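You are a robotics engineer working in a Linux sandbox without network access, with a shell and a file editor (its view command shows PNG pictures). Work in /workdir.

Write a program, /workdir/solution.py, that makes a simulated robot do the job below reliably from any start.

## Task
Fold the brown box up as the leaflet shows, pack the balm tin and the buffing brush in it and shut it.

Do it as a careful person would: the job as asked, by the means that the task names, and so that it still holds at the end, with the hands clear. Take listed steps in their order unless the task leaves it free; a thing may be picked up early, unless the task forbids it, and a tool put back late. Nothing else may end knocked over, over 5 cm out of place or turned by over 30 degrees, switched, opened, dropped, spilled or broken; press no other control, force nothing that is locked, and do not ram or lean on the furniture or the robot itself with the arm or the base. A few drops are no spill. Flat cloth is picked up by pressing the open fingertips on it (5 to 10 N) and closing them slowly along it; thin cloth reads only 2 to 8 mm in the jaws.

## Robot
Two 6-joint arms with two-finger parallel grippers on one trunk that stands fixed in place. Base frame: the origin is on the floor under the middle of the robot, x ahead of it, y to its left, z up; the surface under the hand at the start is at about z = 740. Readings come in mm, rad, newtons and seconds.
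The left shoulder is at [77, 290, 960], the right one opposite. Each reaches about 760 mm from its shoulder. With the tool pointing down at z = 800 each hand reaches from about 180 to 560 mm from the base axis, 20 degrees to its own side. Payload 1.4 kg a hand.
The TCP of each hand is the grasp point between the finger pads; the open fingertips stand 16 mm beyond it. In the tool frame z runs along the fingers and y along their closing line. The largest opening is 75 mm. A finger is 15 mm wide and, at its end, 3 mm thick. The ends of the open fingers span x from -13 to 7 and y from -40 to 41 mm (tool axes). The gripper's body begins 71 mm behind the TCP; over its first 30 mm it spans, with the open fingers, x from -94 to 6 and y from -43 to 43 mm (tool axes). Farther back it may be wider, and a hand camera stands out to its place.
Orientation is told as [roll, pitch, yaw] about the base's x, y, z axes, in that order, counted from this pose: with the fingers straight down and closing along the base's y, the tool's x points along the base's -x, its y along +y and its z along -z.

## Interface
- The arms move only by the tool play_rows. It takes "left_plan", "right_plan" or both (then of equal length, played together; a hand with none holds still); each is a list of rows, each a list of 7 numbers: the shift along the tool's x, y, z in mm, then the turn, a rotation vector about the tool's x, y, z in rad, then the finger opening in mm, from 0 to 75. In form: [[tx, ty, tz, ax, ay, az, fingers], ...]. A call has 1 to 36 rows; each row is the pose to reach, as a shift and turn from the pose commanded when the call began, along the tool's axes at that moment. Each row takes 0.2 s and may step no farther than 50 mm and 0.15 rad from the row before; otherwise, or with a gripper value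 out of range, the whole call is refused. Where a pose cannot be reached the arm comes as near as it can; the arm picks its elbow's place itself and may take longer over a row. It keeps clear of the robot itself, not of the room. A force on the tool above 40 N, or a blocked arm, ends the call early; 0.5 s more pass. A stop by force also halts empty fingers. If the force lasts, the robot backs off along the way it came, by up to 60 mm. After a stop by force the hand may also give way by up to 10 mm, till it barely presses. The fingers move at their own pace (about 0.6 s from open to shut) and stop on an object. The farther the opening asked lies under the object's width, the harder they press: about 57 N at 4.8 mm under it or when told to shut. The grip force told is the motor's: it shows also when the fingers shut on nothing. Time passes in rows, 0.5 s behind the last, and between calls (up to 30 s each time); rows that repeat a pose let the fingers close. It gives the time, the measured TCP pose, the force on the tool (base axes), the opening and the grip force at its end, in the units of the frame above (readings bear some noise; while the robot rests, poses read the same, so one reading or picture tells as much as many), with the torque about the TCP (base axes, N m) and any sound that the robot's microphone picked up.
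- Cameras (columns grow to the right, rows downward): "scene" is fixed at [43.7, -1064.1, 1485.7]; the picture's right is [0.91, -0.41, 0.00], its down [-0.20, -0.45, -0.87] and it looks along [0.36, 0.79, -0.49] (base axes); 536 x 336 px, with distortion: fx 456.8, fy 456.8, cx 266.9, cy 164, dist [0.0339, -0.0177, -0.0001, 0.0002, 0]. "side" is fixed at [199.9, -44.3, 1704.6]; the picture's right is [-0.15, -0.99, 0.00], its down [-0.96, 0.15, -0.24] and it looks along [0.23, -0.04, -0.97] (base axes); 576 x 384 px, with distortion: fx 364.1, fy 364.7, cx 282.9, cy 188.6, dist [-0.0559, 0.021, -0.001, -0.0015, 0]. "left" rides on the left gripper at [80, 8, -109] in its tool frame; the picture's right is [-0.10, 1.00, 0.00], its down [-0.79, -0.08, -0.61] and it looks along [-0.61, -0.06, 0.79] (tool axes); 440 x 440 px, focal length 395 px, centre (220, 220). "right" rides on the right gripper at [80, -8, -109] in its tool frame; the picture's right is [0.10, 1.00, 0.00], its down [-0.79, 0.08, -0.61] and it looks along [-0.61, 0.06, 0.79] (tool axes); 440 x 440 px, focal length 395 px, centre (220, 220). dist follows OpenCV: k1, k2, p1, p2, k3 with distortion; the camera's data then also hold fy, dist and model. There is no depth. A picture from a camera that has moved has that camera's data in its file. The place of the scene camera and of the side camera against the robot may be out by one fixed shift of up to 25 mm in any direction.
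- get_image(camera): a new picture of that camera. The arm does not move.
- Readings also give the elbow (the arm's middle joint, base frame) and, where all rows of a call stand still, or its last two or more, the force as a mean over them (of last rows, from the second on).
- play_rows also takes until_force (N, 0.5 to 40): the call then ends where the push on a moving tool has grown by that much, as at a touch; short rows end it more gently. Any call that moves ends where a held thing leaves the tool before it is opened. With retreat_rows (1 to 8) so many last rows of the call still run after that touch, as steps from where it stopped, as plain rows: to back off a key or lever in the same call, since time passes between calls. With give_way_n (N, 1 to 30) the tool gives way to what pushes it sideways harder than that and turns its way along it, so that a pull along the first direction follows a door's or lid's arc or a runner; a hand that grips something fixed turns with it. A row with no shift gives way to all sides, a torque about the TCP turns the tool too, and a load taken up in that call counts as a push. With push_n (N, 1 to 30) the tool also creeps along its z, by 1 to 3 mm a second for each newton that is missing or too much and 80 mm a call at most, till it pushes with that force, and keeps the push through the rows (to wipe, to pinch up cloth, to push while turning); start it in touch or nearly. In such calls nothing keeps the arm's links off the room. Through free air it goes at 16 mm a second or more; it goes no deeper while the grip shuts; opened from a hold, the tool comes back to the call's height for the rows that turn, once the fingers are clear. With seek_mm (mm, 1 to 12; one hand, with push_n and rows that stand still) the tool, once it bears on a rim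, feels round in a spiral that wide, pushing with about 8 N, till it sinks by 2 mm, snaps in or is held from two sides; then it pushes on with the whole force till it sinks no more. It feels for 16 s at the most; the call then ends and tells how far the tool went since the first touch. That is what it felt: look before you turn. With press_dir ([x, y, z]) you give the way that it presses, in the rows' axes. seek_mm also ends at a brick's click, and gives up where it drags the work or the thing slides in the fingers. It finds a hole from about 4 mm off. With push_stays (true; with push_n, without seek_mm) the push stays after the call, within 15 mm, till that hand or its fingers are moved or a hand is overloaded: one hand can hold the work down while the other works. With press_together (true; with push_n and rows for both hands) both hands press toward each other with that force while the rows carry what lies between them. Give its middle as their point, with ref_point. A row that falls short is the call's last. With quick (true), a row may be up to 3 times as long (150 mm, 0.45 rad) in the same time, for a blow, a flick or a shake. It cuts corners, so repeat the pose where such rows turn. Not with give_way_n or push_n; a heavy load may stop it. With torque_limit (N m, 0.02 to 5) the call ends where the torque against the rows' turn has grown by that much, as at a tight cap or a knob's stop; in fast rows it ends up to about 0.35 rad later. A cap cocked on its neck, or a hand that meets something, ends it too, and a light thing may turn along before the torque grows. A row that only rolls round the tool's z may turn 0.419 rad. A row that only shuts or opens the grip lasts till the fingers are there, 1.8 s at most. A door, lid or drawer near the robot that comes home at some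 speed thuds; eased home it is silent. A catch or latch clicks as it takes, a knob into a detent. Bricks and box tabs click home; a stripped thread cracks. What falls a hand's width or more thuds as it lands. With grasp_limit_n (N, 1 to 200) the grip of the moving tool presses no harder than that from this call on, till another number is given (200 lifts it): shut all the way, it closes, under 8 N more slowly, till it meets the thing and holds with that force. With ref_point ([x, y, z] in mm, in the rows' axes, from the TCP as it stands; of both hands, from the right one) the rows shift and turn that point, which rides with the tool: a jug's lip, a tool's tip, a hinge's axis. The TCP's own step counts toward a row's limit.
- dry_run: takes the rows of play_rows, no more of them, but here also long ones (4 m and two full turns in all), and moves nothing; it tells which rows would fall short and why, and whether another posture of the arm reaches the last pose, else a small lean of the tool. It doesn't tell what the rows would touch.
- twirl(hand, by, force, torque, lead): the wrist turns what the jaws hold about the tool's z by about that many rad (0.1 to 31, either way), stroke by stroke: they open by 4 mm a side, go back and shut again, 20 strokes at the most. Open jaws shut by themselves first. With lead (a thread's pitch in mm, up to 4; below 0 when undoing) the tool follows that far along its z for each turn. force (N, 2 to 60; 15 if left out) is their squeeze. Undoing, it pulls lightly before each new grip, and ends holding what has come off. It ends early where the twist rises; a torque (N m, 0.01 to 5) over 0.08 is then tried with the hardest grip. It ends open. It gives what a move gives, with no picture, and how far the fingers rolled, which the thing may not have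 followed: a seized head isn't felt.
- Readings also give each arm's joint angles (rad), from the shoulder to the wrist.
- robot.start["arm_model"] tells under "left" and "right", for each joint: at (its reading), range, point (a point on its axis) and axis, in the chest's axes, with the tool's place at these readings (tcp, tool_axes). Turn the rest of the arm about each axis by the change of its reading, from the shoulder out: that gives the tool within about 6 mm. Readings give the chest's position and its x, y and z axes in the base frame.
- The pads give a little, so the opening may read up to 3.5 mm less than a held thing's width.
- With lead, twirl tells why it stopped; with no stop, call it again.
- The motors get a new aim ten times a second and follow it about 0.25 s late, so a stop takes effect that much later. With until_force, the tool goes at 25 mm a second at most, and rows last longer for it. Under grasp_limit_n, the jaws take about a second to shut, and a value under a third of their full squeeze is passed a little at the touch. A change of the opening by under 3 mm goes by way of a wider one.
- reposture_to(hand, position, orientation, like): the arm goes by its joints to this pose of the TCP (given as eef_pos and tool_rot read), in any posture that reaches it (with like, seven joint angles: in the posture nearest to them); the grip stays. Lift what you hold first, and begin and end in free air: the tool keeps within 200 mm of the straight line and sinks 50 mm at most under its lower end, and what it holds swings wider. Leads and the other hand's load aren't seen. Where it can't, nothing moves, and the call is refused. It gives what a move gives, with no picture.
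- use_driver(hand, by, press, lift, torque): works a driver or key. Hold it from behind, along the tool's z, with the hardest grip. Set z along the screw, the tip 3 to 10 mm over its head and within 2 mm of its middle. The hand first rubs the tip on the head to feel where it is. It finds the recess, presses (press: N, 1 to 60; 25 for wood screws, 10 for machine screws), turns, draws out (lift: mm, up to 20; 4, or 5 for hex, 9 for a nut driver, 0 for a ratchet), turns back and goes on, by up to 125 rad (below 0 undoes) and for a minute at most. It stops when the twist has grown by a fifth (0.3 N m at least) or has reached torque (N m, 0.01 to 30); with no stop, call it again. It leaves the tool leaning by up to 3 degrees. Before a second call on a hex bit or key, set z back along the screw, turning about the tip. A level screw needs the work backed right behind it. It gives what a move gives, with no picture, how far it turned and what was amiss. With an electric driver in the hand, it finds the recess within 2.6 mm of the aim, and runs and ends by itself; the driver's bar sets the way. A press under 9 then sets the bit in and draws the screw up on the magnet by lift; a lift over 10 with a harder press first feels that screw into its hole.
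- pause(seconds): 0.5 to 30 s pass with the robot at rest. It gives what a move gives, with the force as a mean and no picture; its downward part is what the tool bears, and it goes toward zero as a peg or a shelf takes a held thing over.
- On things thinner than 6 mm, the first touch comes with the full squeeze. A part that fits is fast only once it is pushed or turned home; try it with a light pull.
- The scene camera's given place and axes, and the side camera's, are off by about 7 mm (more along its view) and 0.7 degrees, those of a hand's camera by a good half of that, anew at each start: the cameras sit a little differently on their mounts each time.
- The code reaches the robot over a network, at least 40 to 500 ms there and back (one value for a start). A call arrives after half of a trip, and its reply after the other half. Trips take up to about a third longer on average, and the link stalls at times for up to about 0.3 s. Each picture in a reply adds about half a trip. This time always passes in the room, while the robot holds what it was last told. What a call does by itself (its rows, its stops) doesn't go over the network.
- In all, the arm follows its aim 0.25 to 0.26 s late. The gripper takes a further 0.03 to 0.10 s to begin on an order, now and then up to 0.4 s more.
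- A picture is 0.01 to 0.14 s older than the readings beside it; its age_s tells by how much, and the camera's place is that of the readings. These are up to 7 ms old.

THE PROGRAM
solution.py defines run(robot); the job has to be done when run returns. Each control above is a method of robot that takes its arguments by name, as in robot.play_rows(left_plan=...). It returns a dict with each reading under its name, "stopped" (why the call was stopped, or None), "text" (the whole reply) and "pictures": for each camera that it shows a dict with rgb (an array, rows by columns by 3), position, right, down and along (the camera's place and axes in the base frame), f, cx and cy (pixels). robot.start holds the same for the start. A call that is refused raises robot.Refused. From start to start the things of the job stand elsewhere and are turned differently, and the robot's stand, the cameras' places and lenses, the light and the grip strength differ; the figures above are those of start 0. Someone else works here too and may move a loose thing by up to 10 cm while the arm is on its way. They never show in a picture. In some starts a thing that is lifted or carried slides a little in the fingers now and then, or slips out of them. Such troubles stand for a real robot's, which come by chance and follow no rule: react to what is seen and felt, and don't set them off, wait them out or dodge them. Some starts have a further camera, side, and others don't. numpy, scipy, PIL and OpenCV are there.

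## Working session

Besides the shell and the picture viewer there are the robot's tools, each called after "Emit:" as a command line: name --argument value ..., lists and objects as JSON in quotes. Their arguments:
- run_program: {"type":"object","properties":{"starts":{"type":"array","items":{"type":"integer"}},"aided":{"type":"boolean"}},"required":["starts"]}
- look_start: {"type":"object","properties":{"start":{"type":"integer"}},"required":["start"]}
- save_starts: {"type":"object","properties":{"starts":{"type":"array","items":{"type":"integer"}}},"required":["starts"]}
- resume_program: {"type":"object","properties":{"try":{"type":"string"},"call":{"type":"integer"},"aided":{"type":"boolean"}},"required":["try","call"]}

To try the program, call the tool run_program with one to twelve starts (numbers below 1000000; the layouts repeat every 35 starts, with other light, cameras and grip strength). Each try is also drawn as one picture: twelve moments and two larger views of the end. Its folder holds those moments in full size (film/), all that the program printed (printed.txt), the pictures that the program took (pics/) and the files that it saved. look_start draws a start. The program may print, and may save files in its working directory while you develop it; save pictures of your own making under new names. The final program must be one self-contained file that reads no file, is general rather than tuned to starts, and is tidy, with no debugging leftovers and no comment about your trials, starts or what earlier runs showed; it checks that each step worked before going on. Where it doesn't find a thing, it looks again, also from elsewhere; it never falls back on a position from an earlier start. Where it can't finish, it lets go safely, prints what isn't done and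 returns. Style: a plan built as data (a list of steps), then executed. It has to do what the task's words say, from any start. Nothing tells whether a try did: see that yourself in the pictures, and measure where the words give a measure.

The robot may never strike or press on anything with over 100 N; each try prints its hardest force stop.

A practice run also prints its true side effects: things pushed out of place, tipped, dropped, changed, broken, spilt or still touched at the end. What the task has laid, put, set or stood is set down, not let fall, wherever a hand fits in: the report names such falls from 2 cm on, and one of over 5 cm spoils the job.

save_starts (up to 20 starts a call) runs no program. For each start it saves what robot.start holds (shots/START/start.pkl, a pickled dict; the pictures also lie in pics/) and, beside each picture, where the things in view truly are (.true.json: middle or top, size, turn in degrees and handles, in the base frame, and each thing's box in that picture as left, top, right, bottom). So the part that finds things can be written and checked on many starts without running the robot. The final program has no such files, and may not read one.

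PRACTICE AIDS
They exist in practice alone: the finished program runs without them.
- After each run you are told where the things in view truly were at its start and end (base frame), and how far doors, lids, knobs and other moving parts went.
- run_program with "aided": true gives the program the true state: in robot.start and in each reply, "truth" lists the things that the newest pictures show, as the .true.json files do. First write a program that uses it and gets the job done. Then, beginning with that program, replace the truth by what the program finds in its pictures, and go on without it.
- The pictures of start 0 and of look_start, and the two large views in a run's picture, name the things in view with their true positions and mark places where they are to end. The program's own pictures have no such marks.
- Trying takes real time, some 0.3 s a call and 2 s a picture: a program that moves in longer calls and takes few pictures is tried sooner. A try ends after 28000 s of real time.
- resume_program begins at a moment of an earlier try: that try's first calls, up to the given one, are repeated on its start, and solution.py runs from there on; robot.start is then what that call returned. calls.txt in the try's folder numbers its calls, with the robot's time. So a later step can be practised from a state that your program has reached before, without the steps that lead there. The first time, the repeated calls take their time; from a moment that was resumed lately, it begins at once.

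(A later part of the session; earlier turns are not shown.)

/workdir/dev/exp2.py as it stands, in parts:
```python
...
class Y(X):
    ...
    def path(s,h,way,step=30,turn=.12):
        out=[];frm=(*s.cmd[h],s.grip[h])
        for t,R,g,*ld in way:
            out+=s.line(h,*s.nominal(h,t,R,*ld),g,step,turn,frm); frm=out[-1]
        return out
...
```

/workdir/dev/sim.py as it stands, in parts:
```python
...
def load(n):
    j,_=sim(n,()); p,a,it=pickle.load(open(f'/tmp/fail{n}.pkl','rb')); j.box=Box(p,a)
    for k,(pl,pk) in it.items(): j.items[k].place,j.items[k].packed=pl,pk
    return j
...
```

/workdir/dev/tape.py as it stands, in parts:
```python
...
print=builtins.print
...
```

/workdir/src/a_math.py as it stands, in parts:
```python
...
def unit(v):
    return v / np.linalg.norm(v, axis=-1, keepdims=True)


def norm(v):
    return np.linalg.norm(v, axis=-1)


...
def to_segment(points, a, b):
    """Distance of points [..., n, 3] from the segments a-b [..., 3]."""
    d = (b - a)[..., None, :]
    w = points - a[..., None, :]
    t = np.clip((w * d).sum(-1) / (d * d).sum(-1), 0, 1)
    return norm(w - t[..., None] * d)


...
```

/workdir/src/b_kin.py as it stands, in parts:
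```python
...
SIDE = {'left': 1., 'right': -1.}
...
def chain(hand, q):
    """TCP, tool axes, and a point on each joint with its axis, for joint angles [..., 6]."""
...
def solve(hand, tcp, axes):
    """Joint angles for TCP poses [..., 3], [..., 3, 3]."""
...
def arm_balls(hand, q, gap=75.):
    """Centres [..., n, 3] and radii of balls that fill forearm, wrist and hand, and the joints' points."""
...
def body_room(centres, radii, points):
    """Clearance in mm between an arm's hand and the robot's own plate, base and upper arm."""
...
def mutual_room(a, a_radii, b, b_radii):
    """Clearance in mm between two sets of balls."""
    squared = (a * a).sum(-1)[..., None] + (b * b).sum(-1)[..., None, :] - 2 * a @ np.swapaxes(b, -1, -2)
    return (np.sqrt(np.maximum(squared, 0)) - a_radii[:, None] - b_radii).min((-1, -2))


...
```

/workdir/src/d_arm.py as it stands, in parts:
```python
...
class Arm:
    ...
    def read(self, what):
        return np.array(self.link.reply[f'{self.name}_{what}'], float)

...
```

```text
truly, at the start (base frame, mm): brown box middle [518.0, -192.0, 741.0], turned -4.0 degrees; balm tin middle [422.0, 124.0, 752.0], turned -159.0 degrees; brown box inside top [518.0, -190.0, 743.0], turned -4.0 degrees; buffing brush middle [716.0, 70.0, 754.0], turned -27.0 degrees; buckle tab middle [430.0, -666.0, 755.0], turned -90.0 degrees; strap rest middle [430.0, -668.0, 746.0], turned -90.0 degrees; brown box left front ear middle [398.0, -278.0, 741.0], turned to -0.0 degrees (shut 90.0, open 0.0); brown box inner wall middle [508.0, -334.0, 741.0], turned to 0.0 degrees (shut 90.0, open 0.0); brown box wall top middle [509.0, -310.0, 741.0], turned to -0.0 degrees (shut 90.0, open 0.0); brown box front wall middle [511.0, -285.0, 741.0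], turned to -0.0 degrees (shut 90.0, open 0.0); brown box left side middle [405.0, -183.0, 741.0], turned to 0.0 degrees (shut 90.0, open 0.0)
truly, at the end (base frame, mm): brown box middle [436.0, -101.0, 741.0], turned -146.0 degrees; balm tin middle [466.0, -78.0, 755.0], turned 175.0 degrees; brown box inside top [437.0, -103.0, 743.0], turned -146.0 degrees; buffing brush middle [716.0, 70.0, 754.0], turned -27.0 degrees; brown box wall top middle [397.0, -45.0, 785.0], turned to 88.3 degrees (shut 90.0, open 0.0); brown box right front ear middle [344.0, -81.0, 763.0], turned to 89.5 degrees (shut 90.0, open 0.0); brown box front wall middle [395.0, -42.0, 763.0], turned to 89.3 degrees (shut 90.0, open 0.0); brown box inner wall middle [399.0, -48.0, 764.0], turned to 90.7 degrees (shut 90.0, open 0.0); brown box right side middle [360.0, -153.0, 763.0], turned to 89.0 degrees (shut 90.0, open 0.0); brown box left front ear middle [450.0, -8.0, 763.0], turned to 89.5 degrees (shut 90.0, open 0.0); brown box right back ear middle [418.0, -195.0, 763.0], turned to 92.2 degrees (shut 90.0, open 0.0); brown box left side middle [511.0, -49.0, 763.0], turned to 89.0 degrees (shut 90.0, open 0.0); brown box back wall middle [486.0, -175.0, 754.0], turned to 33.9 degrees (shut 90.0, open 0.0); brown box left back ear middle [529.0, -118.0, 763.0], turned to 93.4 degrees (shut 90.0, open 0.0); brown box right lid wing middle [452.0, -279.0, 818.0], turned to 92.1 degrees (shut 90.0, open 0.0); brown box lid middle [527.0, -235.0, 803.0], turned to 0.3 degrees (shut 90.0, open 0.0)
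truly, parts that move: brown box left front ear turns from 90 (shut) to 0 (open) degrees: -0 at the start, -25.9 to 145.6 on the way, 89.5 at the end; brown box inner wall turns from 90 (shut) to 0 (open) degrees: 0 at the start, 0 to 122.7 on the way, 90.7 at the end; brown box wall top turns from 90 (shut) to 0 (open) degrees: -0 at the start, -0 to 89.8 on the way, 88.3 at the end; brown box front wall turns from 90 (shut) to 0 (open) degrees: -0 at the start, -0.4 to 91.4 on the way, 89.3 at the end; brown box left side turns from 90 (shut) to 0 (open) degrees: 0 at the start, 0 to 147.1 on the way, 89 at the end; brown box lid flap turns from 90 (shut) to 0 (open) degrees: 0 at the start, 0 to 112.5 on the way, 65.7 at the end; brown box lid turns from 90 (shut) to 0 (open) degrees: 0 at the start, -1.8 to 1.2 on the way, 0.3 at the end; brown box left lid wing turns from 90 (shut) to 0 (open) degrees: 0 at the start, 0 to 154.3 on the way, 91.7 at the end
ERR

start 53: the program ran to its end; ended at 78 s after 34 calls; force stops 0; side effects: none; picture: runs/087_start53/film.png
truly, at the start (base frame, mm): brown box middle [383.0, -266.0, 741.0], turned 152.0 degrees; balm tin middle [263.0, -5.0, 752.0], turned 168.0 degrees; brown box inside top [382.0, -267.0, 743.0], turned 152.0 degrees; buffing brush middle [382.0, 25.0, 754.0], turned -62.0 degrees; brown box right back ear middle [240.0, -295.0, 741.0], turned to 0.0 degrees (shut 90.0, open 0.0); brown box right side middle [283.0, -213.0, 741.0], turned to 0.0 degrees (shut 90.0, open 0.0); brown box back wall middle [340.0, -348.0, 741.0], turned to -0.0 degrees (shut 90.0, open 0.0); brown box right front ear middle [327.0, -129.0, 741.0], turned to -0.0 degrees (shut 90.0, open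 0.0); brown box right lid wing middle [206.0, -381.0, 741.0], turned to 0.0 degrees (shut 90.0, open 0.0); brown box lid middle [299.0, -426.0, 741.0], turned to 0.0 degrees (shut 90.0, open 0.0); brown box front wall middle [427.0, -183.0, 741.0], turned to -0.0 degrees (shut 90.0, open 0.0); brown box wall top middle [438.0, -161.0, 741.0], turned to -0.0 degrees (shut 90.0, open 0.0); brown box left back ear middle [440.0, -400.0, 741.0], turned to 0.0 degrees (shut 90.0, open 0.0); brown box left side middle [483.0, -318.0, 741.0], turned to 0.0 degrees (shut 90.0, open 0.0); brown box inner wall middle [449.0, -139.0, 741.0], turned to 0.0 degrees (shut 90.0, open 0.0); brown box lid flap middle [260.0, -500.0, 741.0], turned to 0.0 degrees (shut 90.0, open 0.0)
truly, at the end (base frame, mm): brown box middle [383.0, -266.0, 741.0], turned 152.0 degrees; balm tin middle [263.0, -5.0, 752.0], turned 168.0 degrees; brown box inside top [382.0, -267.0, 743.0], turned 152.0 degrees; buffing brush middle [382.0, 25.0, 754.0], turned -62.0 degrees; brown box lid flap middle [260.0, -500.0, 741.0], turned to 0.0 degrees (shut 90.0, open 0.0); brown box right lid wing middle [206.0, -381.0, 741.0], turned to 0.0 degrees (shut 90.0, open 0.0); brown box lid middle [299.0, -426.0, 741.0], turned to 0.0 degrees (shut 90.0, open 0.0); buckle tab middle [280.0, -766.0, 755.0], turned -90.0 degrees; strap rest middle [280.0, -768.0, 746.0], turned -90.0 degrees
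truly, parts that move: brown box right back ear turns from 90 (shut) to 0 (open) degrees: 0 at the start, 0 to 0 on the way, 0 at the end; brown box right side turns from 90 (shut) to 0 (open) degrees: 0 at the start, 0 to 0 on the way, 0 at the end; brown box back wall turns from 90 (shut) to 0 (open) degrees: -0 at the start, -0 to -0 on the way, -0 at the end; brown box right front ear turns from 90 (shut) to 0 (open) degrees: -0 at the start, -0 to -0 on the way, -0 at the end; brown box right lid wing turns from 90 (shut) to 0 (open) degrees: 0 at the start, 0 to 0 on the way, 0 at the end; brown box lid turns from 90 (shut) to 0 (open) degrees: 0 at the start, 0 to 0 on the way, 0 at the end; brown box front wall turns from 90 (shut) to 0 (open) degrees: -0 at the start, -0 to -0 on the way, -0 at the end; brown box wall top turns from 90 (shut) to 0 (open) degrees: -0 at the start, -0 to -0 on the way, -0 at the end
ERR

start 64: the program ran to its end; ended at 1856 s after 863 calls; force stops 4, the hardest at 46 N; side effects: none; picture: runs/087_start64/film.png
truly, at the start (base frame, mm): brown box middle [488.0, -268.0, 741.0], turned -7.0 degrees; balm tin middle [440.0, 83.0, 752.0], turned 6.0 degrees; brown box inside top [488.0, -266.0, 743.0], turned -7.0 degrees; buffing brush middle [605.0, 86.0, 754.0], turned -75.0 degrees; brown box left side middle [375.0, -254.0, 741.0], turned to 0.0 degrees (shut 90.0, open 0.0); brown box left front ear middle [364.0, -348.0, 741.0], turned to -0.0 degrees (shut 90.0, open 0.0); brown box left back ear middle [387.0, -162.0, 741.0], turned to 0.0 degrees (shut 90.0, open 0.0); brown box front wall middle [476.0, -360.0, 741.0], turned to -0.0 degrees (shut 90.0, open 0.0); brown box left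 lid wing middle [408.0, -72.0, 741.0], turned to 0.0 degrees (shut 90.0, open 0.0); brown box back wall middle [499.0, -175.0, 741.0], turned to -0.0 degrees (shut 90.0, open 0.0); brown box wall top middle [473.0, -385.0, 741.0], turned to -0.0 degrees (shut 90.0, open 0.0); brown box inner wall middle [470.0, -409.0, 741.0], turned to 0.0 degrees (shut 90.0, open 0.0); brown box lid middle [510.0, -88.0, 741.0], turned to 0.0 degrees (shut 90.0, open 0.0); brown box right side middle [600.0, -282.0, 741.0], turned to 0.0 degrees (shut 90.0, open 0.0); brown box right front ear middle [588.0, -377.0, 741.0], turned to -0.0 degrees (shut 90.0, open 0.0); brown box right back ear middle [611.0, -190.0, 741.0], turned to 0.0 degrees (shut 90.0, open 0.0)
truly, at the end (base frame, mm): brown box middle [439.0, -202.0, 741.0], turned -9.0 degrees; balm tin middle [475.0, -213.0, 755.0], turned 131.0 degrees; brown box inside top [440.0, -200.0, 743.0], turned -9.0 degrees; buffing brush middle [396.0, -192.0, 757.0], turned 81.0 degrees; buckle tab middle [430.0, -716.0, 755.0], turned -90.0 degrees; strap rest middle [430.0, -718.0, 746.0], turned -90.0 degrees
truly, parts that move: brown box left side turns from 90 (shut) to 0 (open) degrees: 0 at the start, 0 to 147.1 on the way, 89.7 at the end; brown box left front ear turns from 90 (shut) to 0 (open) degrees: -0 at the start, -25.9 to 146.8 on the way, 89.5 at the end; brown box left back ear turns from 90 (shut) to 0 (open) degrees: 0 at the start, -26.5 to 158.9 on the way, 89.3 at the end; brown box front wall turns from 90 (shut) to 0 (open) degrees: -0 at the start, -0.5 to 94.3 on the way, 89.4 at the end; brown box left lid wing turns from 90 (shut) to 0 (open) degrees: 0 at the start, 0 to 154.3 on the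 way, 90.7 at the end; brown box back wall turns from 90 (shut) to 0 (open) degrees: -0 at the start, -1.5 to 90.7 on the way, 87.3 at the end; brown box wall top turns from 90 (shut) to 0 (open) degrees: -0 at the start, -0 to 82.5 on the way, 80.7 at the end; brown box inner wall turns from 90 (shut) to 0 (open) degrees: 0 at the start, -0.6 to 109.9 on the way, 98.2 at the end

start 60: the program ran to its end; ended at 1365 s after 653 calls; force stops 3, the hardest at 45 N; side effects: none; picture: runs/087_start60/film.png
truly, at the start (base frame, mm): brown box middle [528.0, -194.0, 741.0], turned 143.0 degrees; balm tin middle [396.0, 131.0, 752.0], turned 179.0 degrees; brown box inside top [527.0, -195.0, 743.0], turned 143.0 degrees; buffing brush middle [603.0, 63.0, 754.0], turned -174.0 degrees; brown box right lid wing middle [334.0, -277.0, 741.0], turned to 0.0 degrees (shut 90.0, open 0.0); brown box right back ear middle [382.0, -199.0, 741.0], turned to 0.0 degrees (shut 90.0, open 0.0); brown box lid middle [418.0, -338.0, 741.0], turned to 0.0 degrees (shut 90.0, open 0.0); brown box back wall middle [471.0, -268.0, 741.0], turned to -0.0 degrees (shut 90.0, open 0.0); brown box right side middle [438.0, -125.0, 741.0], turned to 0.0 degrees (shut 90.0, open 0.0); brown box lid flap middle [367.0, -404.0, 741.0], turned to 0.0 degrees (shut 90.0, open 0.0); brown box right front ear middle [496.0, -49.0, 741.0], turned to -0.0 degrees (shut 90.0, open 0.0); brown box left lid wing middle [498.0, -402.0, 741.0], turned to 0.0 degrees (shut 90.0, open 0.0); brown box left back ear middle [561.0, -336.0, 741.0], turned to 0.0 degrees (shut 90.0, open 0.0); brown box front wall middle [584.0, -119.0, 741.0], turned to -0.0 degrees (shut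 90.0, open 0.0); brown box left side middle [618.0, -262.0, 741.0], turned to 0.0 degrees (shut 90.0, open 0.0); brown box wall top middle [600.0, -100.0, 741.0], turned to -0.0 degrees (shut 90.0, open 0.0)
truly, at the end (base frame, mm): brown box middle [621.0, -293.0, 742.0], turned 97.0 degrees; balm tin middle [354.0, -506.0, 752.0], turned 28.0 degrees; brown box inside top [619.0, -294.0, 743.0], turned 97.0 degrees; buffing brush middle [709.0, -504.0, 754.0], turned 151.0 degrees; brown box left lid wing middle [449.0, -402.0, 758.0], turned to 91.7 degrees (shut 90.0, open 0.0); brown box lid flap middle [358.0, -325.0, 742.0], turned to 0.6 degrees (shut 90.0, open 0.0); brown box lid middle [441.0, -315.0, 741.0], turned to 0.1 degrees (shut 90.0, open 0.0); brown box left back ear middle [563.0, -369.0, 763.0], turned to 93.9 degrees (shut 90.0, open 0.0); brown box right lid wing middle [426.0, -215.0, 750.0], turned to 29.8 degrees (shut 90.0, open 0.0); brown box back wall middle [529.0, -305.0, 742.0], turned to -0.1 degrees (shut 90.0, open 0.0); brown box right back ear middle [545.0, -235.0, 763.0], turned to 89.2 degrees (shut 90.0, open 0.0); buckle tab middle [380.0, -616.0, 755.0], turned -90.0 degrees; strap rest middle [380.0, -618.0, 746.0], turned -90.0 degrees; brown box left side middle [632.0, -385.0, 763.0], turned to 88.7 degrees (shut 90.0, open 0.0); brown box right side middle [610.0, -202.0, 763.0], turned to 88.7 degrees (shut 90.0, open 0.0); brown box wall top middle [689.0, -285.0, 785.0], turned to 83.3 degrees (shut 90.0, open 0.0)
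truly, parts that move: brown box right lid wing turns from 90 (shut) to 0 (open) degrees: 0 at the start, 0 to 58.2 on the way, 29.8 at the end; brown box right back ear turns from 90 (shut) to 0 (open) degrees: 0 at the start, -24.4 to 151.6 on the way, 89.2 at the end; brown box lid turns from 90 (shut) to 0 (open) degrees: 0 at the start, -1.2 to 3.2 on the way, 0.1 at the end; brown box back wall turns from 90 (shut) to 0 (open) degrees: -0 at the start, -2.4 to 0.5 on the way, -0.1 at the end; brown box right side turns from 90 (shut) to 0 (open) degrees: 0 at the start, 0 to 146.5 on the way, 88.7 at the end; brown box lid flap turns from 90 (shut) to 0 (open) degrees: 0 at the start, 0 to 0.6 on the way, 0.6 at the end; brown box right front ear turns from 90 (shut) to 0 (open) degrees: -0 at the start, -24 to 146.2 on the way, 89.5 at the end; brown box left lid wing turns from 90 (shut) to 0 (open) degrees: 0 at the start, 0 to 154.6 on the way, 91.7 at the end
ERR

start 68: the program ran to its end; ended at 1785 s after 845 calls; force stops 6, the hardest at 40 N; side effects: none; picture: runs/087_start68/film.png
truly, at the start (base frame, mm): brown box middle [410.0, -238.0, 741.0], turned -171.0 degrees; balm tin middle [324.0, 51.0, 752.0], turned -40.0 degrees; brown box inside top [410.0, -240.0, 743.0], turned -171.0 degrees; buffing brush middle [578.0, -16.0, 754.0], turned -168.0 degrees; brown box right side middle [298.0, -255.0, 741.0], turned to 0.0 degrees (shut 90.0, open 0.0); brown box right back ear middle [313.0, -347.0, 741.0], turned to 0.0 degrees (shut 90.0, open 0.0); brown box back wall middle [424.0, -330.0, 741.0], turned to -0.0 degrees (shut 90.0, open 0.0); brown box right front ear middle [284.0, -161.0, 741.0],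 turned to -0.0 degrees (shut 90.0, open 0.0); brown box right lid wing middle [336.0, -436.0, 741.0], turned to 0.0 degrees (shut 90.0, open 0.0); brown box front wall middle [396.0, -146.0, 741.0], turned to -0.0 degrees (shut 90.0, open 0.0); brown box lid middle [438.0, -417.0, 741.0], turned to 0.0 degrees (shut 90.0, open 0.0); brown box wall top middle [392.0, -121.0, 741.0], turned to -0.0 degrees (shut 90.0, open 0.0); brown box left side middle [522.0, -221.0, 741.0], turned to 0.0 degrees (shut 90.0, open 0.0); brown box inner wall middle [388.0, -97.0, 741.0], turned to 0.0 degrees (shut 90.0, open 0.0); brown box left back ear middle [536.0, -312.0, 741.0], turned to 0.0 degrees (shut 90.0, open 0.0); brown box left lid wing middle [540.0, -404.0, 741.0], turned to 0.0 degrees (shut 90.0, open 0.0)
truly, at the end (base frame, mm): brown box middle [434.0, -85.0, 742.0], turned -6.0 degrees; balm tin middle [597.0, -535.0, 752.0], turned -100.0 degrees; brown box inside top [434.0, -83.0, 743.0], turned -6.0 degrees; buffing brush middle [674.0, 92.0, 754.0], turned -179.0 degrees; brown box inner wall middle [425.0, -165.0, 792.0], turned to 68.1 degrees (shut 90.0, open 0.0); brown box left front ear middle [360.0, -147.0, 765.0], turned to 87.5 degrees (shut 90.0, open 0.0); brown box left side middle [341.0, -75.0, 763.0], turned to 84.7 degrees (shut 90.0, open 0.0); brown box wall top middle [423.0, -183.0, 779.0], turned to 32.7 degrees (shut 90.0, open 0.0); brown box left back ear middle [372.0, -10.0, 765.0], turned to 90.4 degrees (shut 90.0, open 0.0); brown box front wall middle [424.0, -170.0, 759.0], turned to 52.0 degrees (shut 90.0, open 0.0); brown box right front ear middle [491.0, -161.0, 764.0], turned to 87.7 degrees (shut 90.0, open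 0.0); brown box back wall middle [444.0, 8.0, 742.0], turned to -0.1 degrees (shut 90.0, open 0.0); brown box right side middle [525.0, -95.0, 763.0], turned to 87.6 degrees (shut 90.0, open 0.0); brown box right back ear middle [509.0, -23.0, 764.0], turned to 84.7 degrees (shut 90.0, open 0.0); brown box left lid wing middle [352.0, 109.0, 742.0], turned to 1.2 degrees (shut 90.0, open 0.0); brown box lid middle [454.0, 95.0, 742.0], turned to -0.0 degrees (shut 90.0, open 0.0)
truly, parts that move: brown box right side turns from 90 (shut) to 0 (open) degrees: 0 at the start, 0 to 147.6 on the way, 87.6 at the end; brown box right back ear turns from 90 (shut) to 0 (open) degrees: 0 at the start, -27.8 to 145.8 on the way, 84.7 at the end; brown box back wall turns from 90 (shut) to 0 (open) degrees: -0 at the start, -2.9 to 1.8 on the way, -0.1 at the end; brown box right front ear turns from 90 (shut) to 0 (open) degrees: -0 at the start, -27.6 to 148 on the way, 87.7 at the end; brown box right lid wing turns from 90 (shut) to 0 (open) degrees: 0 at the start, 0 to 0.9 on the way, 0.6 at the end; brown box front wall turns from 90 (shut) to 0 (open) degrees: -0 at the start, -0.4 to 91.2 on the way, 52 at the end; brown box lid turns from 90 (shut) to 0 (open) degrees: 0 at the start, -0.8 to 2.7 on the way, -0 at the end; brown box wall top turns from 90 (shut) to 0 (open) degrees: -0 at the start, -0 to 97.4 on the way, 32.7 at the end
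ERR

start 38: the program ran to its end; ended at 1446 s after 643 calls; force stops 0; side effects: none; picture: runs/087_start38/film.png
truly, at the start (base frame, mm): brown box middle [431.0, -93.0, 741.0], turned 144.0 degrees; balm tin middle [441.0, 124.0, 752.0], turned -102.0 degrees; brown box inside top [430.0, -94.0, 743.0], turned 144.0 degrees; buffing brush middle [564.0, 168.0, 754.0], turned -71.0 degrees; brown box right back ear middle [285.0, -100.0, 741.0], turned to 0.0 degrees (shut 90.0, open 0.0); brown box right lid wing middle [238.0, -180.0, 741.0], turned to 0.0 degrees (shut 90.0, open 0.0); brown box back wall middle [375.0, -168.0, 741.0], turned to -0.0 degrees (shut 90.0, open 0.0); brown box lid middle [323.0, -239.0, 741.0], turned to -0.0 degrees (shut 90.0, open 0.0); brown box right side middle [339.0, -26.0, 741.0], turned to 0.0 degrees (shut 90.0, open 0.0); brown box lid flap middle [274.0, -306.0, 741.0], turned to 0.0 degrees (shut 90.0, open 0.0); brown box left lid wing middle [405.0, -302.0, 741.0], turned to 0.0 degrees (shut 90.0, open 0.0); brown box left back ear middle [467.0, -234.0, 741.0], turned to 0.0 degrees (shut 90.0, open 0.0); brown box left side middle [522.0, -160.0, 741.0], turned to 0.0 degrees (shut 90.0, open 0.0); brown box right front ear middle [396.0, 51.0, 741.0], turned to -0.0 degrees (shut 90.0, open 0.0); brown box front wall middle [486.0, -18.0, 741.0], turned to -0.0 degrees (shut 90.0, open 0.0); brown box wall top middle [501.0, 3.0, 741.0], turned to -0.0 degrees (shut 90.0, open 0.0)
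truly, at the end (base frame, mm): brown box middle [574.0, -341.0, 742.0], turned 90.0 degrees; balm tin middle [320.0, -510.0, 752.0], turned 150.0 degrees; brown box inside top [572.0, -341.0, 743.0], turned 90.0 degrees; buffing brush middle [553.0, -509.0, 754.0], turned 180.0 degrees; brown box right back ear middle [507.0, -273.0, 763.0], turned to 93.0 degrees (shut 90.0, open 0.0); brown box back wall middle [481.0, -340.0, 742.0], turned to -0.0 degrees (shut 90.0, open 0.0); brown box lid middle [393.0, -340.0, 742.0], turned to -0.0 degrees (shut 90.0, open 0.0); brown box right lid wing middle [390.0, -239.0, 750.0], turned to 29.9 degrees (shut 90.0, open 0.0); brown box left back ear middle [507.0, -408.0, 763.0], turned to 93.4 degrees (shut 90.0, open 0.0); brown box right side middle [574.0, -249.0, 763.0], turned to 88.8 degrees (shut 90.0, open 0.0); brown box left lid wing middle [390.0, -427.0, 758.0], turned to 91.9 degrees (shut 90.0, open 0.0); brown box lid flap middle [309.0, -340.0, 742.0], turned to 1.0 degrees (shut 90.0, open 0.0); brown box left side middle [574.0, -433.0, 763.0], turned to 88.8 degrees (shut 90.0, open 0.0); brown box wall top middle [642.0, -341.0, 785.0], turned to 84.6 degrees (shut 90.0, open 0.0); brown box inner wall middle [639.0, -341.0, 764.0], turned to 94.4 degrees (shut 90.0, open 0.0); brown box right front ear middle [642.0, -276.0, 764.0], turned to 89.5 degrees (shut 90.0, open 0.0)
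truly, parts that move: brown box right back ear turns from 90 (shut) to 0 (open) degrees: 0 at the start, -22.9 to 158.4 on the way, 93 at the end; brown box right lid wing turns from 90 (shut) to 0 (open) degrees: 0 at the start, 0 to 58 on the way, 29.9 at the end; brown box back wall turns from 90 (shut) to 0 (open) degrees: -0 at the start, -1 to 0.6 on the way, -0 at the end; brown box lid turns from 90 (shut) to 0 (open) degrees: -0 at the start, -0.7 to 0.6 on the way, -0 at the end; brown box right side turns from 90 (shut) to 0 (open) degrees: 0 at the start, 0 to 146 on the way, 88.8 at the end; brown box lid flap turns from 90 (shut) to 0 (open) degrees: 0 at the start, 0 to 1 on the way, 1 at the end; brown box left lid wing turns from 90 (shut) to 0 (open) degrees: 0 at the start, 0 to 154.4 on the way, 91.9 at the end; brown box left back ear turns from 90 (shut) to 0 (open) degrees: 0 at the start, -8.3 to 158.9 on the way, 93.4 at the end
ERR

start 40: the program ran to its end; ended at 1814 s after 819 calls; force stops 16, the hardest at 46 N; side effects: none; picture: runs/087_start40/film.png
truly, at the start (base frame, mm): brown box middle [420.0, -127.0, 741.0], turned -150.0 degrees; balm tin middle [437.0, 128.0, 752.0], turned 175.0 degrees; brown box inside top [421.0, -129.0, 743.0], turned -150.0 degrees; buffing brush middle [557.0, 97.0, 754.0], turned -133.0 degrees; brown box right back ear middle [370.0, -264.0, 741.0], turned to 0.0 degrees (shut 90.0, open 0.0); brown box right side middle [323.0, -185.0, 741.0], turned to 0.0 degrees (shut 90.0, open 0.0); brown box back wall middle [468.0, -208.0, 741.0], turned to -0.0 degrees (shut 90.0, open 0.0); brown box right lid wing middle [425.0, -338.0, 741.0], turned to 0.0 degrees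 (shut 90.0, open 0.0); brown box lid middle [512.0, -283.0, 741.0], turned to 0.0 degrees (shut 90.0, open 0.0); brown box right front ear middle [275.0, -102.0, 741.0], turned to -0.0 degrees (shut 90.0, open 0.0); brown box front wall middle [373.0, -47.0, 741.0], turned to -0.0 degrees (shut 90.0, open 0.0); brown box left back ear middle [565.0, -150.0, 741.0], turned to 0.0 degrees (shut 90.0, open 0.0); brown box wall top middle [360.0, -25.0, 741.0], turned to -0.0 degrees (shut 90.0, open 0.0); brown box left side middle [518.0, -70.0, 741.0], turned to 0.0 degrees (shut 90.0, open 0.0); brown box inner wall middle [348.0, -4.0, 741.0], turned to 0.0 degrees (shut 90.0, open 0.0); brown box left lid wing middle [603.0, -233.0, 741.0], turned to 0.0 degrees (shut 90.0, open 0.0)
truly, at the end (base frame, mm): brown box middle [390.0, 55.0, 741.0], turned 175.0 degrees; balm tin middle [427.0, 73.0, 755.0], turned 65.0 degrees; brown box inside top [390.0, 53.0, 743.0], turned 175.0 degrees; buffing brush middle [345.0, 64.0, 757.0], turned 86.0 degrees; buckle tab middle [330.0, -666.0, 755.0], turned -90.0 degrees; strap rest middle [330.0, -668.0, 746.0], turned -90.0 degrees
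truly, parts that move: brown box right back ear turns from 90 (shut) to 0 (open) degrees: 0 at the start, -28 to 149 on the way, 89.3 at the end; brown box right side turns from 90 (shut) to 0 (open) degrees: 0 at the start, 0 to 148.1 on the way, 89.8 at the end; brown box back wall turns from 90 (shut) to 0 (open) degrees: -0 at the start, -2.8 to 90.7 on the way, 87.3 at the end; brown box right lid wing turns from 90 (shut) to 0 (open) degrees: 0 at the start, 0 to 155.8 on the way, 92.1 at the end; brown box lid turns from 90 (shut) to 0 (open) degrees: 0 at the start, -2.9 to 95.6 on the way, 95.6 at the end; brown box right front ear turns from 90 (shut) to 0 (open) degrees: -0 at the start, -27.8 to 144.2 on the way, 89.5 at the end; brown box front wall turns from 90 (shut) to 0 (open) degrees: -0 at the start, -0.3 to 91.6 on the way, 89.3 at the end; brown box left back ear turns from 90 (shut) to 0 (open) degrees: 0 at the start, -26.5 to 156.6 on the way, 89.4 at the end

start 42: the program ran to its end; ended at 1571 s after 687 calls; force stops 3, the hardest at 42 N; side effects: none; picture: runs/087_start42/film.png
truly, at the start (base frame, mm): brown box middle [473.0, -292.0, 741.0], turned 154.0 degrees; balm tin middle [518.0, 70.0, 752.0], turned 100.0 degrees; brown box inside top [472.0, -293.0, 743.0], turned 154.0 degrees; buffing brush middle [557.0, -80.0, 754.0], turned 136.0 degrees; brown box right side middle [371.0, -242.0, 741.0], turned to 0.0 degrees (shut 90.0, open 0.0); brown box right back ear middle [331.0, -326.0, 741.0], turned to 0.0 degrees (shut 90.0, open 0.0); brown box right front ear middle [413.0, -157.0, 741.0], turned to -0.0 degrees (shut 90.0, open 0.0); brown box right lid wing middle [300.0, -412.0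, 741.0], turned to 0.0 degrees (shut 90.0, open 0.0); brown box back wall middle [432.0, -376.0, 741.0], turned to -0.0 degrees (shut 90.0, open 0.0); brown box front wall middle [514.0, -208.0, 741.0], turned to -0.0 degrees (shut 90.0, open 0.0); brown box lid middle [394.0, -455.0, 741.0], turned to 0.0 degrees (shut 90.0, open 0.0); brown box wall top middle [524.0, -185.0, 741.0], turned to -0.0 degrees (shut 90.0, open 0.0); brown box inner wall middle [535.0, -163.0, 741.0], turned to 0.0 degrees (shut 90.0, open 0.0); brown box lid flap middle [357.0, -530.0, 741.0], turned to 0.0 degrees (shut 90.0, open 0.0); brown box left side middle [575.0, -341.0, 741.0], turned to 0.0 degrees (shut 90.0, open 0.0); brown box left back ear middle [534.0, -424.0, 741.0], turned to 0.0 degrees (shut 90.0, open 0.0)
truly, at the end (base frame, mm): brown box middle [413.0, 92.0, 741.0], turned -177.0 degrees; balm tin middle [380.0, 109.0, 755.0], turned 104.0 degrees; brown box inside top [413.0, 90.0, 743.0], turned -177.0 degrees; buffing brush middle [404.0, 58.0, 757.0], turned -177.0 degrees; buckle tab middle [380.0, -716.0, 755.0], turned -90.0 degrees; strap rest middle [380.0, -718.0, 746.0], turned -90.0 degrees
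truly, parts that move: brown box right side turns from 90 (shut) to 0 (open) degrees: 0 at the start, 0 to 147.6 on the way, 89.7 at the end; brown box right back ear turns from 90 (shut) to 0 (open) degrees: 0 at the start, -27.8 to 144.4 on the way, 89.3 at the end; brown box right front ear turns from 90 (shut) to 0 (open) degrees: -0 at the start, -27.5 to 141.1 on the way, 89.5 at the end; brown box right lid wing turns from 90 (shut) to 0 (open) degrees: 0 at the start, 0 to 155.1 on the way, 91.4 at the end; brown box back wall turns from 90 (shut) to 0 (open) degrees: -0 at the start, -3 to 90.7 on the way, 87.3 at the end; brown box front wall turns from 90 (shut) to 0 (open) degrees: -0 at the start, -0.6 to 91 on the way, 89.3 at the end; brown box lid turns from 90 (shut) to 0 (open) degrees: 0 at the start, -1.4 to 95.7 on the way, 95.6 at the end; brown box wall top turns from 90 (shut) to 0 (open) degrees: -0 at the start, -0 to 97.2 on the way, 85.3 at the end

start 43: the program ran to its end; ended at 1593 s after 721 calls; force stops 0; side effects: none; picture: runs/087_start43/film.png
truly, at the start (base frame, mm): brown box middle [398.0, -85.0, 741.0], turned 145.0 degrees; balm tin middle [328.0, 111.0, 752.0], turned -15.0 degrees; brown box inside top [397.0, -86.0, 743.0], turned 145.0 degrees; buffing brush middle [579.0, 92.0, 754.0], turned 16.0 degrees; brown box right front ear middle [359.0, 58.0, 741.0], turned to -0.0 degrees (shut 90.0, open 0.0); brown box back wall middle [345.0, -161.0, 741.0], turned to -0.0 degrees (shut 90.0, open 0.0); brown box right back ear middle [252.0, -97.0, 741.0], turned to 0.0 degrees (shut 90.0, open 0.0); brown box lid middle [295.0, -234.0, 741.0], turned to -0.0 degrees (shut 90.0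, open 0.0); brown box right lid wing middle [208.0, -177.0, 741.0], turned to 0.0 degrees (shut 90.0, open 0.0); brown box inner wall middle [479.0, 32.0, 741.0], turned to 0.0 degrees (shut 90.0, open 0.0); brown box wall top middle [465.0, 12.0, 741.0], turned to -0.0 degrees (shut 90.0, open 0.0); brown box right side middle [305.0, -20.0, 741.0], turned to 0.0 degrees (shut 90.0, open 0.0); brown box front wall middle [451.0, -8.0, 741.0], turned to -0.0 degrees (shut 90.0, open 0.0); brown box left back ear middle [438.0, -225.0, 741.0], turned to 0.0 degrees (shut 90.0, open 0.0); brown box lid flap middle [247.0, -302.0, 741.0], turned to 0.0 degrees (shut 90.0, open 0.0); brown box left lid wing middle [378.0, -295.0, 741.0], turned to 0.0 degrees (shut 90.0, open 0.0)
truly, at the end (base frame, mm): brown box middle [365.0, 24.0, 741.0], turned 177.0 degrees; balm tin middle [329.0, 17.0, 755.0], turned -143.0 degrees; brown box inside top [365.0, 22.0, 743.0], turned 177.0 degrees; buffing brush middle [409.0, 20.0, 757.0], turned -93.0 degrees; buckle tab middle [330.0, -666.0, 755.0], turned -90.0 degrees; strap rest middle [330.0, -668.0, 746.0], turned -90.0 degrees
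truly, parts that move: brown box right front ear turns from 90 (shut) to 0 (open) degrees: -0 at the start, -25.3 to 143.4 on the way, 89.5 at the end; brown box back wall turns from 90 (shut) to 0 (open) degrees: -0 at the start, -1.6 to 90.7 on the way, 87.3 at the end; brown box right back ear turns from 90 (shut) to 0 (open) degrees: 0 at the start, -25.8 to 152.3 on the way, 89.3 at the end; brown box lid turns from 90 (shut) to 0 (open) degrees: -0 at the start, -1.5 to 95.7 on the way, 95.6 at the end; brown box right lid wing turns from 90 (shut) to 0 (open) degrees: 0 at the start, 0 to 156.3 on the way, 92.4 at the end; brown box inner wall turns from 90 (shut) to 0 (open) degrees: 0 at the start, 0 to 123 on the way, 96.2 at the end; brown box wall top turns from 90 (shut) to 0 (open) degrees: -0 at the start, -0 to 85.2 on the way, 82.8 at the end; brown box right side turns from 90 (shut) to 0 (open) degrees: 0 at the start, 0 to 146.9 on the way, 89.8 at the end
```

```bash
cd /workdir; cut -c1-60 /tmp/simall | grep -v " ok "; wc -l /tmp/simall; for n in 102 74 53; do tools/log.sh 087_start$n 500; done; for n in 85 60 38; do tools/log.sh 087_start$n 650; done; tools/log.sh 087_start68 2200
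```

```text
23 /tmp/simall
== 087_start102
 Trouble("Larm stopped (Lhand out of reach, approached as far as arm can: row 9 (row 9: arm would meet robots body; short by 22.0 mm and 0.07 rad))") [(run, 2792), (main, 2813), (survey, 2762), (survey, 1878), (view_from, 1826), (go, 1718), (swing, 587), (_split_play, 2732), (play, 562)] ["Lhand out of reach, approached as far as arm can: row 9 (row 9: arm would meet robots body; short by 22.0 mm and 0.07 rad)"] end t 21.5 cpu 1
== 087_start74
 Trouble("Larm stopped (Lhand out of reach, approached as far as arm can: row 9 (row 9: arm cant take that pose from this posture; short by 40.0 mm and 0.122 rad))") [(run, 2792), (main, 2813), (survey, 2762), (survey, 1878), (view_from, 1826), (go, 1718), (swing, 587), (_split_play, 2732), (play, 562)] ["Lhand out of reach, approached as far as arm can: row 9 (row 9: arm cant take that pose from this posture; short by 40.0 mm and 0.122 rad)"] end t 12.1 cpu 1
== 087_start53
 Trouble(flat box is nowhere to be seen) [(run, 2792), (main, 2813), (survey, 2762), (survey, 1871), (find_blank, 1866)] [] end t 77.3 cpu 9
== 087_start85
ld Rwing R 1.0/0.7  glance #46 d[-2 2]+1 c495 ls90 rw92 ck2; fold Lwing R 1.0/0.7  glance #48 d[2 2]+1 c510 @588,-271,89 lw94 ck2  !d[-1  3]+0; slide RRside to [538 -146] 149  glance #50 d[-1 4]+1 c523 @550,-150,148 ck2; lift flap R 1.0/1.0 c540 @540,-167,148 f18 ck2; fold flap R 1.0/1.0 c555 f65 ck2; slide RRside to [446 -19] -145 c568 @464,-23,-146 ck2; slide RRside to [439 -98] -146 c581 @436,-101,-146 rs87 rbe93 ck2; raise lid and back wall R 0.9/0.7 c604 bw30 l5 ck2  ! l+5; pack tin L 1.0/0.8 c624 ck2  ! l+5; Trouble(there is no place on table from which to pack brush) [(run, 2792), (main, 2814), (complete, 2281)] [] end t 1550.0 cpu 172
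== 087_start60
lw10 ck2  !d[-2 -2]+0; lift Lwing R 0.9/0.9  glance #50 d[-2 -2]+0 W:Rarm stopped (row 1 at 45 N c533 lw23 ck2; slide RLside to [602 -284] 93 c546 @608,-286,92 ck2; fold Lwing R 0.9/0.7 c561 lw92 ck2  !d[-3  1]+0; fold Rwing R 0.9/0.6  glance #56 d[-2 2]+1 W:fingers missed Rwing. c572 ck2; fold Rwing R 1.0/0.6 W:fingers missed Rwing. c583 rw15 ck2; lift Rwing R 1.0/0.9 c599 rw29 ck2; set tin R[395 128] to [350 -510] c616 ck2; set brush R[605 62] to [530 -510] c634 ck2; set brush R[525 -505] to [710 -510] c653 ck2; Trouble(there is no place on table from which to fold Rwing) [(run, 2792), (main, 2814), (complete, 2281)] [] end t 1364.3 cpu 197
== 087_start38
9 ck2  !d[-2 -2]+0; set brush L[565 170] to [620 210] W:fingers missed brush. c597 ck2  ! brush [82. 26.]; set brush L[565 165] to [620 210] W:brush is not where it was. c604 ck2  ! brush [82. 26.]; set brush L[565 165] to [620 210] W:brush is not where it was. c611 ck2  ! brush [82. 26.]; set brush L[565 165] to [620 210] W:brush is not where it was. c618 ck2  ! brush [82. 26.]; set brush L[565 165] to [620 210] W:brush is not where it was. c625 ck2  ! brush [-6.  8.]; set brush R[478 148] to [560 -510] c643 ck2; Trouble(there is no place on table from which to fold Rwing) [(run, 2792), (main, 2814), (complete, 2281)] [] end t 1445.1 cpu 210
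== 087_start68
+14 iw-9; press tabs home R 1.0/1.0 c641 @428,-43,-4 fw53 wt46 iw68 ! wt-7; roll front wall over R 0.5/0.1 W:Larm stopped (Lhand out of reach, approached as far as arm can: row 21 (row 21: arm would meet other arm; short by 21.0 mm and 0.017 rad)). While letting go, Larm stopped (Lhand out of reach, approached as far as arm can: row 1 (row 1: arm would meet other arm; short by 20.0 mm and 0.0 rad)). c675 fw43 ! fw-8 wt+27; roll front wall over R 0.6/0.1 W:Larm stopped (Lhand out of reach, approached as far as arm can: row 17 (row 17: arm would meet other arm; short by 28.0 mm and 0.035 rad)). While letting go, Larm stopped (Lhand out of reach, approached as far as arm can: row 2 (row 2: arm would meet other arm; short by 6.0 mm and 0.0 rad)). c709 rs90 ! fw-9 wt+19; slide RLside to [399 -61] -3 c722 @405,-62,-2 fw46 ! fw-6 wt+19; roll front wall over R 1.0/0.6  glance #76 d[2 5]+1 W:Larm stopped (Lhand out of reach, approached as far as arm can: row 21 (row 21: arm would meet other arm; short by 33.0 mm and 0.035 rad)). While letting go, Larm stopped (Lhand out of reach, approached as far as arm can: row 2 (row 2: arm would meet other arm; short by 6.0 mm and 0.0 rad)). c754 fw52 wt29 !d[1 3]+0; roll front wall over R 0.8/0.4 W:Larm stopped (Lhand out of reach, approached as far as arm can: row 10 (row 10: arm would meet other arm; short by 5.0 mm and 0.035 rad)). While letting go, Larm stopped (Lhand out of reach, approached as far as arm can: row 3 (row 3: arm would meet other arm; short by 3.0 mm and 0.0 rad)). c786 fw87 wt85 iw95 ! fw+35 wt+52 iw+27; press tabs home R 1.0/0.8 c800 fw55 wt48 iw68 !d[ 1 -3]+0 wt+15; roll front wall over R 0.7/0.2 W:Larm stopped (Lhand out of reach, approached as far as arm can: row 16 (row 16: arm would meet other arm; short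 by 36.0 mm and 0.035 rad)). While letting go, Larm stopped (Lhand out of reach, approached as far as arm can: row 3 (row 3: arm would meet other arm; short by 15.0 mm and 0.0 rad)). c832 rbe83 fw46 iw16 ! fw-6 wt+15 iw-52; slide RLside to [425 -91] -8 c845 @431,-86,-7 fw49 ! wt+15 iw-52; Trouble(it did not manage to roll front wall over) [(run, 2792), (main, 2814), (complete, 2279)] [] end t 1784.2 cpu 256
```

```bash
cd /workdir; export OMP_NUM_THREADS=1 OPENBLAS_NUM_THREADS=1; cat > /tmp/t3.py <<'EOF'
import sys; A=sys.argv[1:]; sys.argv=['x']; exec(open('/workdir/dev/tape.py').read().split("if __name__")[0])
import glob
for d in sorted(sum((glob.glob(f'/workdir/runs/{a}*') for a in A),[])):
    S=pickle.load(open(d+'/store.pkl','rb'))
    for e in S['tape']:
        m=re.search(r'row (\d+): the arm (.*?); short by ([\d.]+) mm and ([\d.]+)',e['r']['text'])
        if not m or 'aim' not in e: continue
        h='left' if 'left_plan' in e['a'] else 'right'; o='left' if h=='right' else 'right'; r=e['r']
        Q={k:np.array(r[k+'_joint angles'])[[0,1,3,4,5,6]] for k in SIDE}; B={k:arm_balls(k,Q[k],round(r[k+'_finger_gap'])) for k in SIDE}
        qa=solve(h,*e['aim'][:2]); Ba=arm_balls(h,qa,round(e['aim'][2]))
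        if float(m[3])<4 and float(m[4])<.1: continue
        t=f"{d[-11:]} {e['n']} {h[0]} {e['who'][1][:6]} r{m[1]}/{e['a'][h+'_plan']} {m[2][:22]} {m[3]} {m[4]}"
        if 'other' in m[2]:
            D=norm(B[h][0][:,None]-B[o][0])-B[h][1][:,None]-B[o][1]; i,k=np.unravel_index(D.argmin(),D.shape)
            t+=f' at stop {D.min():.0f} balls {i},{k} aim {mutual_room(*Ba[:2],*B[o][:2]):.0f}'
        else: t+=f' body {body_room(*B[h]):.0f} q {Q[h].round(2)} aim {qa.round(2)}'
        print(t)
EOF
python3 /tmp/t3.py 086 087; python3 - <<'EOF'
import pickle
S=pickle.load(open('/workdir/runs/087_start74/store.pkl','rb'))
for e in S['tape']: print(e['n'],e['a'],e['who'][:3],e['r']['left_joint angles'])
print(S['start']['left_joint angles'], e['r']['text'][:900])
EOF
```

```text
086_start36 429 l go r20/20 would meet the other a 15.0 0.0 at stop 19 balls 23,14 aim 13
086_start39 121 l go r31/32 would meet the robot's 16.0 0.035 body -1 q [ 0.99  0.47  2.44 -0.77  1.13 -1.19] aim [ 0.92  0.59  2.41 -0.76  1.09 -1.25]
086_start39 378 l go r10/11 would meet the other a 28.0 0.017 at stop 45 balls 9,0 aim 31
086_start44 467 l go r16/16 would meet the other a 21.0 0.035 at stop 22 balls 9,0 aim 27
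086_start46 462 r press r3/3 would meet the robot's 9.0 0.035 body -7 q [ 1.28  0.62  1.84  0.35  1.96 -0.64] aim [ 1.27  0.63  1.85  0.36  1.89 -0.61]
87_start102 10 l go r9/9 would meet the robot's 22.0 0.07 body 15 q [ 1.59  0.83  1.06  1.1   2.17 -1.28] aim [ 1.65  0.9   0.94  1.29  2.17 -1.26]
087_start38 439 r run r1/3 can't take that pose f 0.0 0.105 body 99 q [-0.64  0.4   2.37 -0.02  1.42  1.28] aim [-0.62  0.4   2.37  0.09  1.49  1.25]
087_start68 523 l go r17/18 would meet the other a 4.0 0.0 at stop 57 balls 9,0 aim 46
087_start68 526 l free_h r3/6 would meet the other a 12.0 0.0 at stop 54 balls 9,0 aim 21
087_start68 554 l go r16/17 would meet the other a 24.0 0.017 at stop 52 balls 9,0 aim 47
087_start68 557 l free_h r3/6 would meet the other a 14.0 0.0 at stop 50 balls 9,0 aim 21
087_start68 666 l go r21/22 would meet the other a 21.0 0.017 at stop 36 balls 9,0 aim 30
087_start68 671 l free_h r1/4 would meet the other a 20.0 0.0 at stop 38 balls 9,0 aim 14
087_start68 702 l go r17/18 would meet the other a 28.0 0.035 at stop 42 balls 9,0 aim 38
087_start68 705 l free_h r2/6 would meet the other a 6.0 0.0 at stop 43 balls 9,0 aim 17
087_start68 747 l go r21/22 would meet the other a 33.0 0.035 at stop 60 balls 9,0 aim 49
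087_start68 750 l free_h r2/6 would meet the other a 6.0 0.0 at stop 59 balls 9,0 aim 26
087_start68 779 l go r10/13 would meet the other a 5.0 0.035 at stop 23 balls 9,0 aim 45
087_start68 825 l go r16/17 would meet the other a 36.0 0.035 at stop 31 balls 9,0 aim 27
087_start68 828 l free_h r3/6 would meet the other a 15.0 0.0 at stop 27 balls 9,0 aim 15
087_start74 6 l go r9/9 can't take that pose f 40.0 0.122 body 29 q [ 1.46  1.19  0.27  1.31  1.93 -1.04] aim [ 1.55  0.98  0.68  1.07  2.02 -1.12]
1 {'right_plan': 14} ['swing', 'go', 'park'] [-0.361, 0.101, 0.0, 1.693, 1.354, 1.578, -0.353]
2 {'left_plan': 16} ['swing', 'go', 'view_from'] [0.567, 0.332, 0.0, 1.81, 0.745, 1.168, -1.454]
4 {'left_plan': 4} ['swing', 'go', 'view_from'] [0.798, 0.833, 0.0, 1.051, 1.04, 1.33, -0.822]
6 {'left_plan': 9} ['swing', 'go', 'view_from'] [1.457, 1.192, 0.0, 0.271, 1.312, 1.927, -1.045]
[-0.361, 0.101, 0.0, 1.693, 1.354, 1.578, -0.353] time: 12.1
left_eef_pos: [216.2, -245.4, 933.6]
left_tool_rot: [0.497, 0.101, -2.411]
left_contact_force: [-0.8, 1.6, 1.4]
left_torque: [-0.06, 0.06, 0.01]
left_finger_gap: 74.8
left_grip_force: 0.0
left_joint angles: [1.457, 1.192, 0.0, 0.271, 1.312, 1.927, -1.045]
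left_elbow: [88.1, 36.9, 1055.9]
left hand out of reach, approached as far as the arm can: row 9 (row 9: the arm can't take that pose from this posture; short by 40.0 mm and 0.122 rad)
right_eef_pos: [78.1, -562.5, 1024.4]
right_tool_rot: [0.0, -0.215, -1.508]
right_contact_force: [0.3, -0.2, 0.1]
right_torque: [-0.04, 0.01, -0.07]
right_finger_gap: 75.2
right_grip_force: 0.0
right_joint angles: [-1.501, -0.051, 0.0, 1.682, 1.295, 1.573, 0.005]
right_elbow: [60.7, -306.7, 1223.4]
left joints allow a turn about the tool's z of: [0.175, 0.0]
chest position: [0.2, -0.1, 960.2]
chest axes: [[1.0, 0.0, 0.0], [0.0, 1.0, 0.0], [0.0,
```

```bash
cd /workdir; export OMP_NUM_THREADS=1 OPENBLAS_NUM_THREADS=1; cat > /tmp/t4.py <<'EOF'
import sys; A=sys.argv[1:]; sys.argv=['x']; exec(open('/workdir/dev/tape.py').read().split("if __name__")[0])
import glob
ok=[]
for d in sorted(sum((glob.glob(f'/workdir/runs/{a}*') for a in A),[])):
    S=pickle.load(open(d+'/store.pkl','rb'))
    for e in S['tape']:
        r=e['r']; m='meet the other' in r['text']
        Q={k:np.array(r[k+'_joint angles'])[[0,1,3,4,5,6]] for k in SIDE}; B={k:arm_balls(k,Q[k],round(r[k+'_finger_gap'])) for k in SIDE}
        best=None
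        for h,o in (('left','right'),('right','left')):
            P=B[o][2]; dist=to_segment(B[h][0],P[1],P[2])-B[h][1]; i=dist.argmin(); u=unit(P[2]-P[1]); w=B[h][0][i]-P[2]
            t=(round(dist[i]),int(i),round(w@u),round(w@chain(o,Q[o])[3][1]))
            best=t if best is None or t<best else best
        if m: print(d[-7:],e['n'],best,end='; ')
        else: ok.append(best)
print(); print(sorted(set(ok))[:14])
EOF
python3 /tmp/t4.py 086 087; python3 - <<'EOF'
import cv2,glob,numpy as np,os
fs=sorted(glob.glob('/workdir/runs/087_start53/pics/*.png'),key=lambda f:int(os.path.basename(f).split('_')[0]))
fs=[f for f in fs if 'side' not in f]; print([os.path.basename(f) for f in fs])
ims=[cv2.imread(f) for f in fs[2:8]]; cv2.imwrite('/tmp/p.png',np.hstack([cv2.resize(i,(int(i.shape[1]*250/i.shape[0]),250)) for i in ims]))
EOF
```

```text
start36 429 (35, 9, -121, 37); start39 378 (33, 9, -89, 50); start39 381 (35, 9, -85, 49); start44 467 (37, 9, -58, 52); start68 523 (26, 9, -106, 46); start68 526 (27, 9, -101, 45); start68 554 (24, 9, -100, 49); start68 557 (26, 9, -95, 49); start68 666 (29, 9, -71, 57); start68 669 (37, 9, -73, 56); start68 670 (36, 9, -72, 57); start68 671 (33, 9, -70, 56); start68 702 (31, 9, -80, 55); start68 705 (33, 9, -78, 54); start68 747 (28, 9, -105, 45); start68 750 (31, 9, -102, 44); start68 779 (44, 9, -52, 54); start68 782 (41, 9, -43, 55); start68 825 (27, 9, -66, 62); start68 828 (27, 9, -60, 60); 
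[(24, 9, -100, 50), (25, 9, -106, 45), (26, 9, -166, -20), (26, 9, -65, 61), (28, 9, -105, 45), (30, 9, -72, 57), (31, 9, -122, 68), (31, 9, -80, 55), (32, 9, -88, 49), (33, 9, -67, 61), (34, 9, -104, 50), (37, 9, -111, 45), (38, 9, -110, 45), (38, 9, -75, 56)]
['000_scene.png', '000_left.png', '000_right.png', '004_left.png', '006_left.png', '010_right.png', '013_right.png', '015_scene.png', '018_left.png', '020_left.png', '025_right.png', '027_right.png', '030_scene.png', '033_left.png', '035_left.png', '039_right.png', '042_right.png', '045_scene.png']
```

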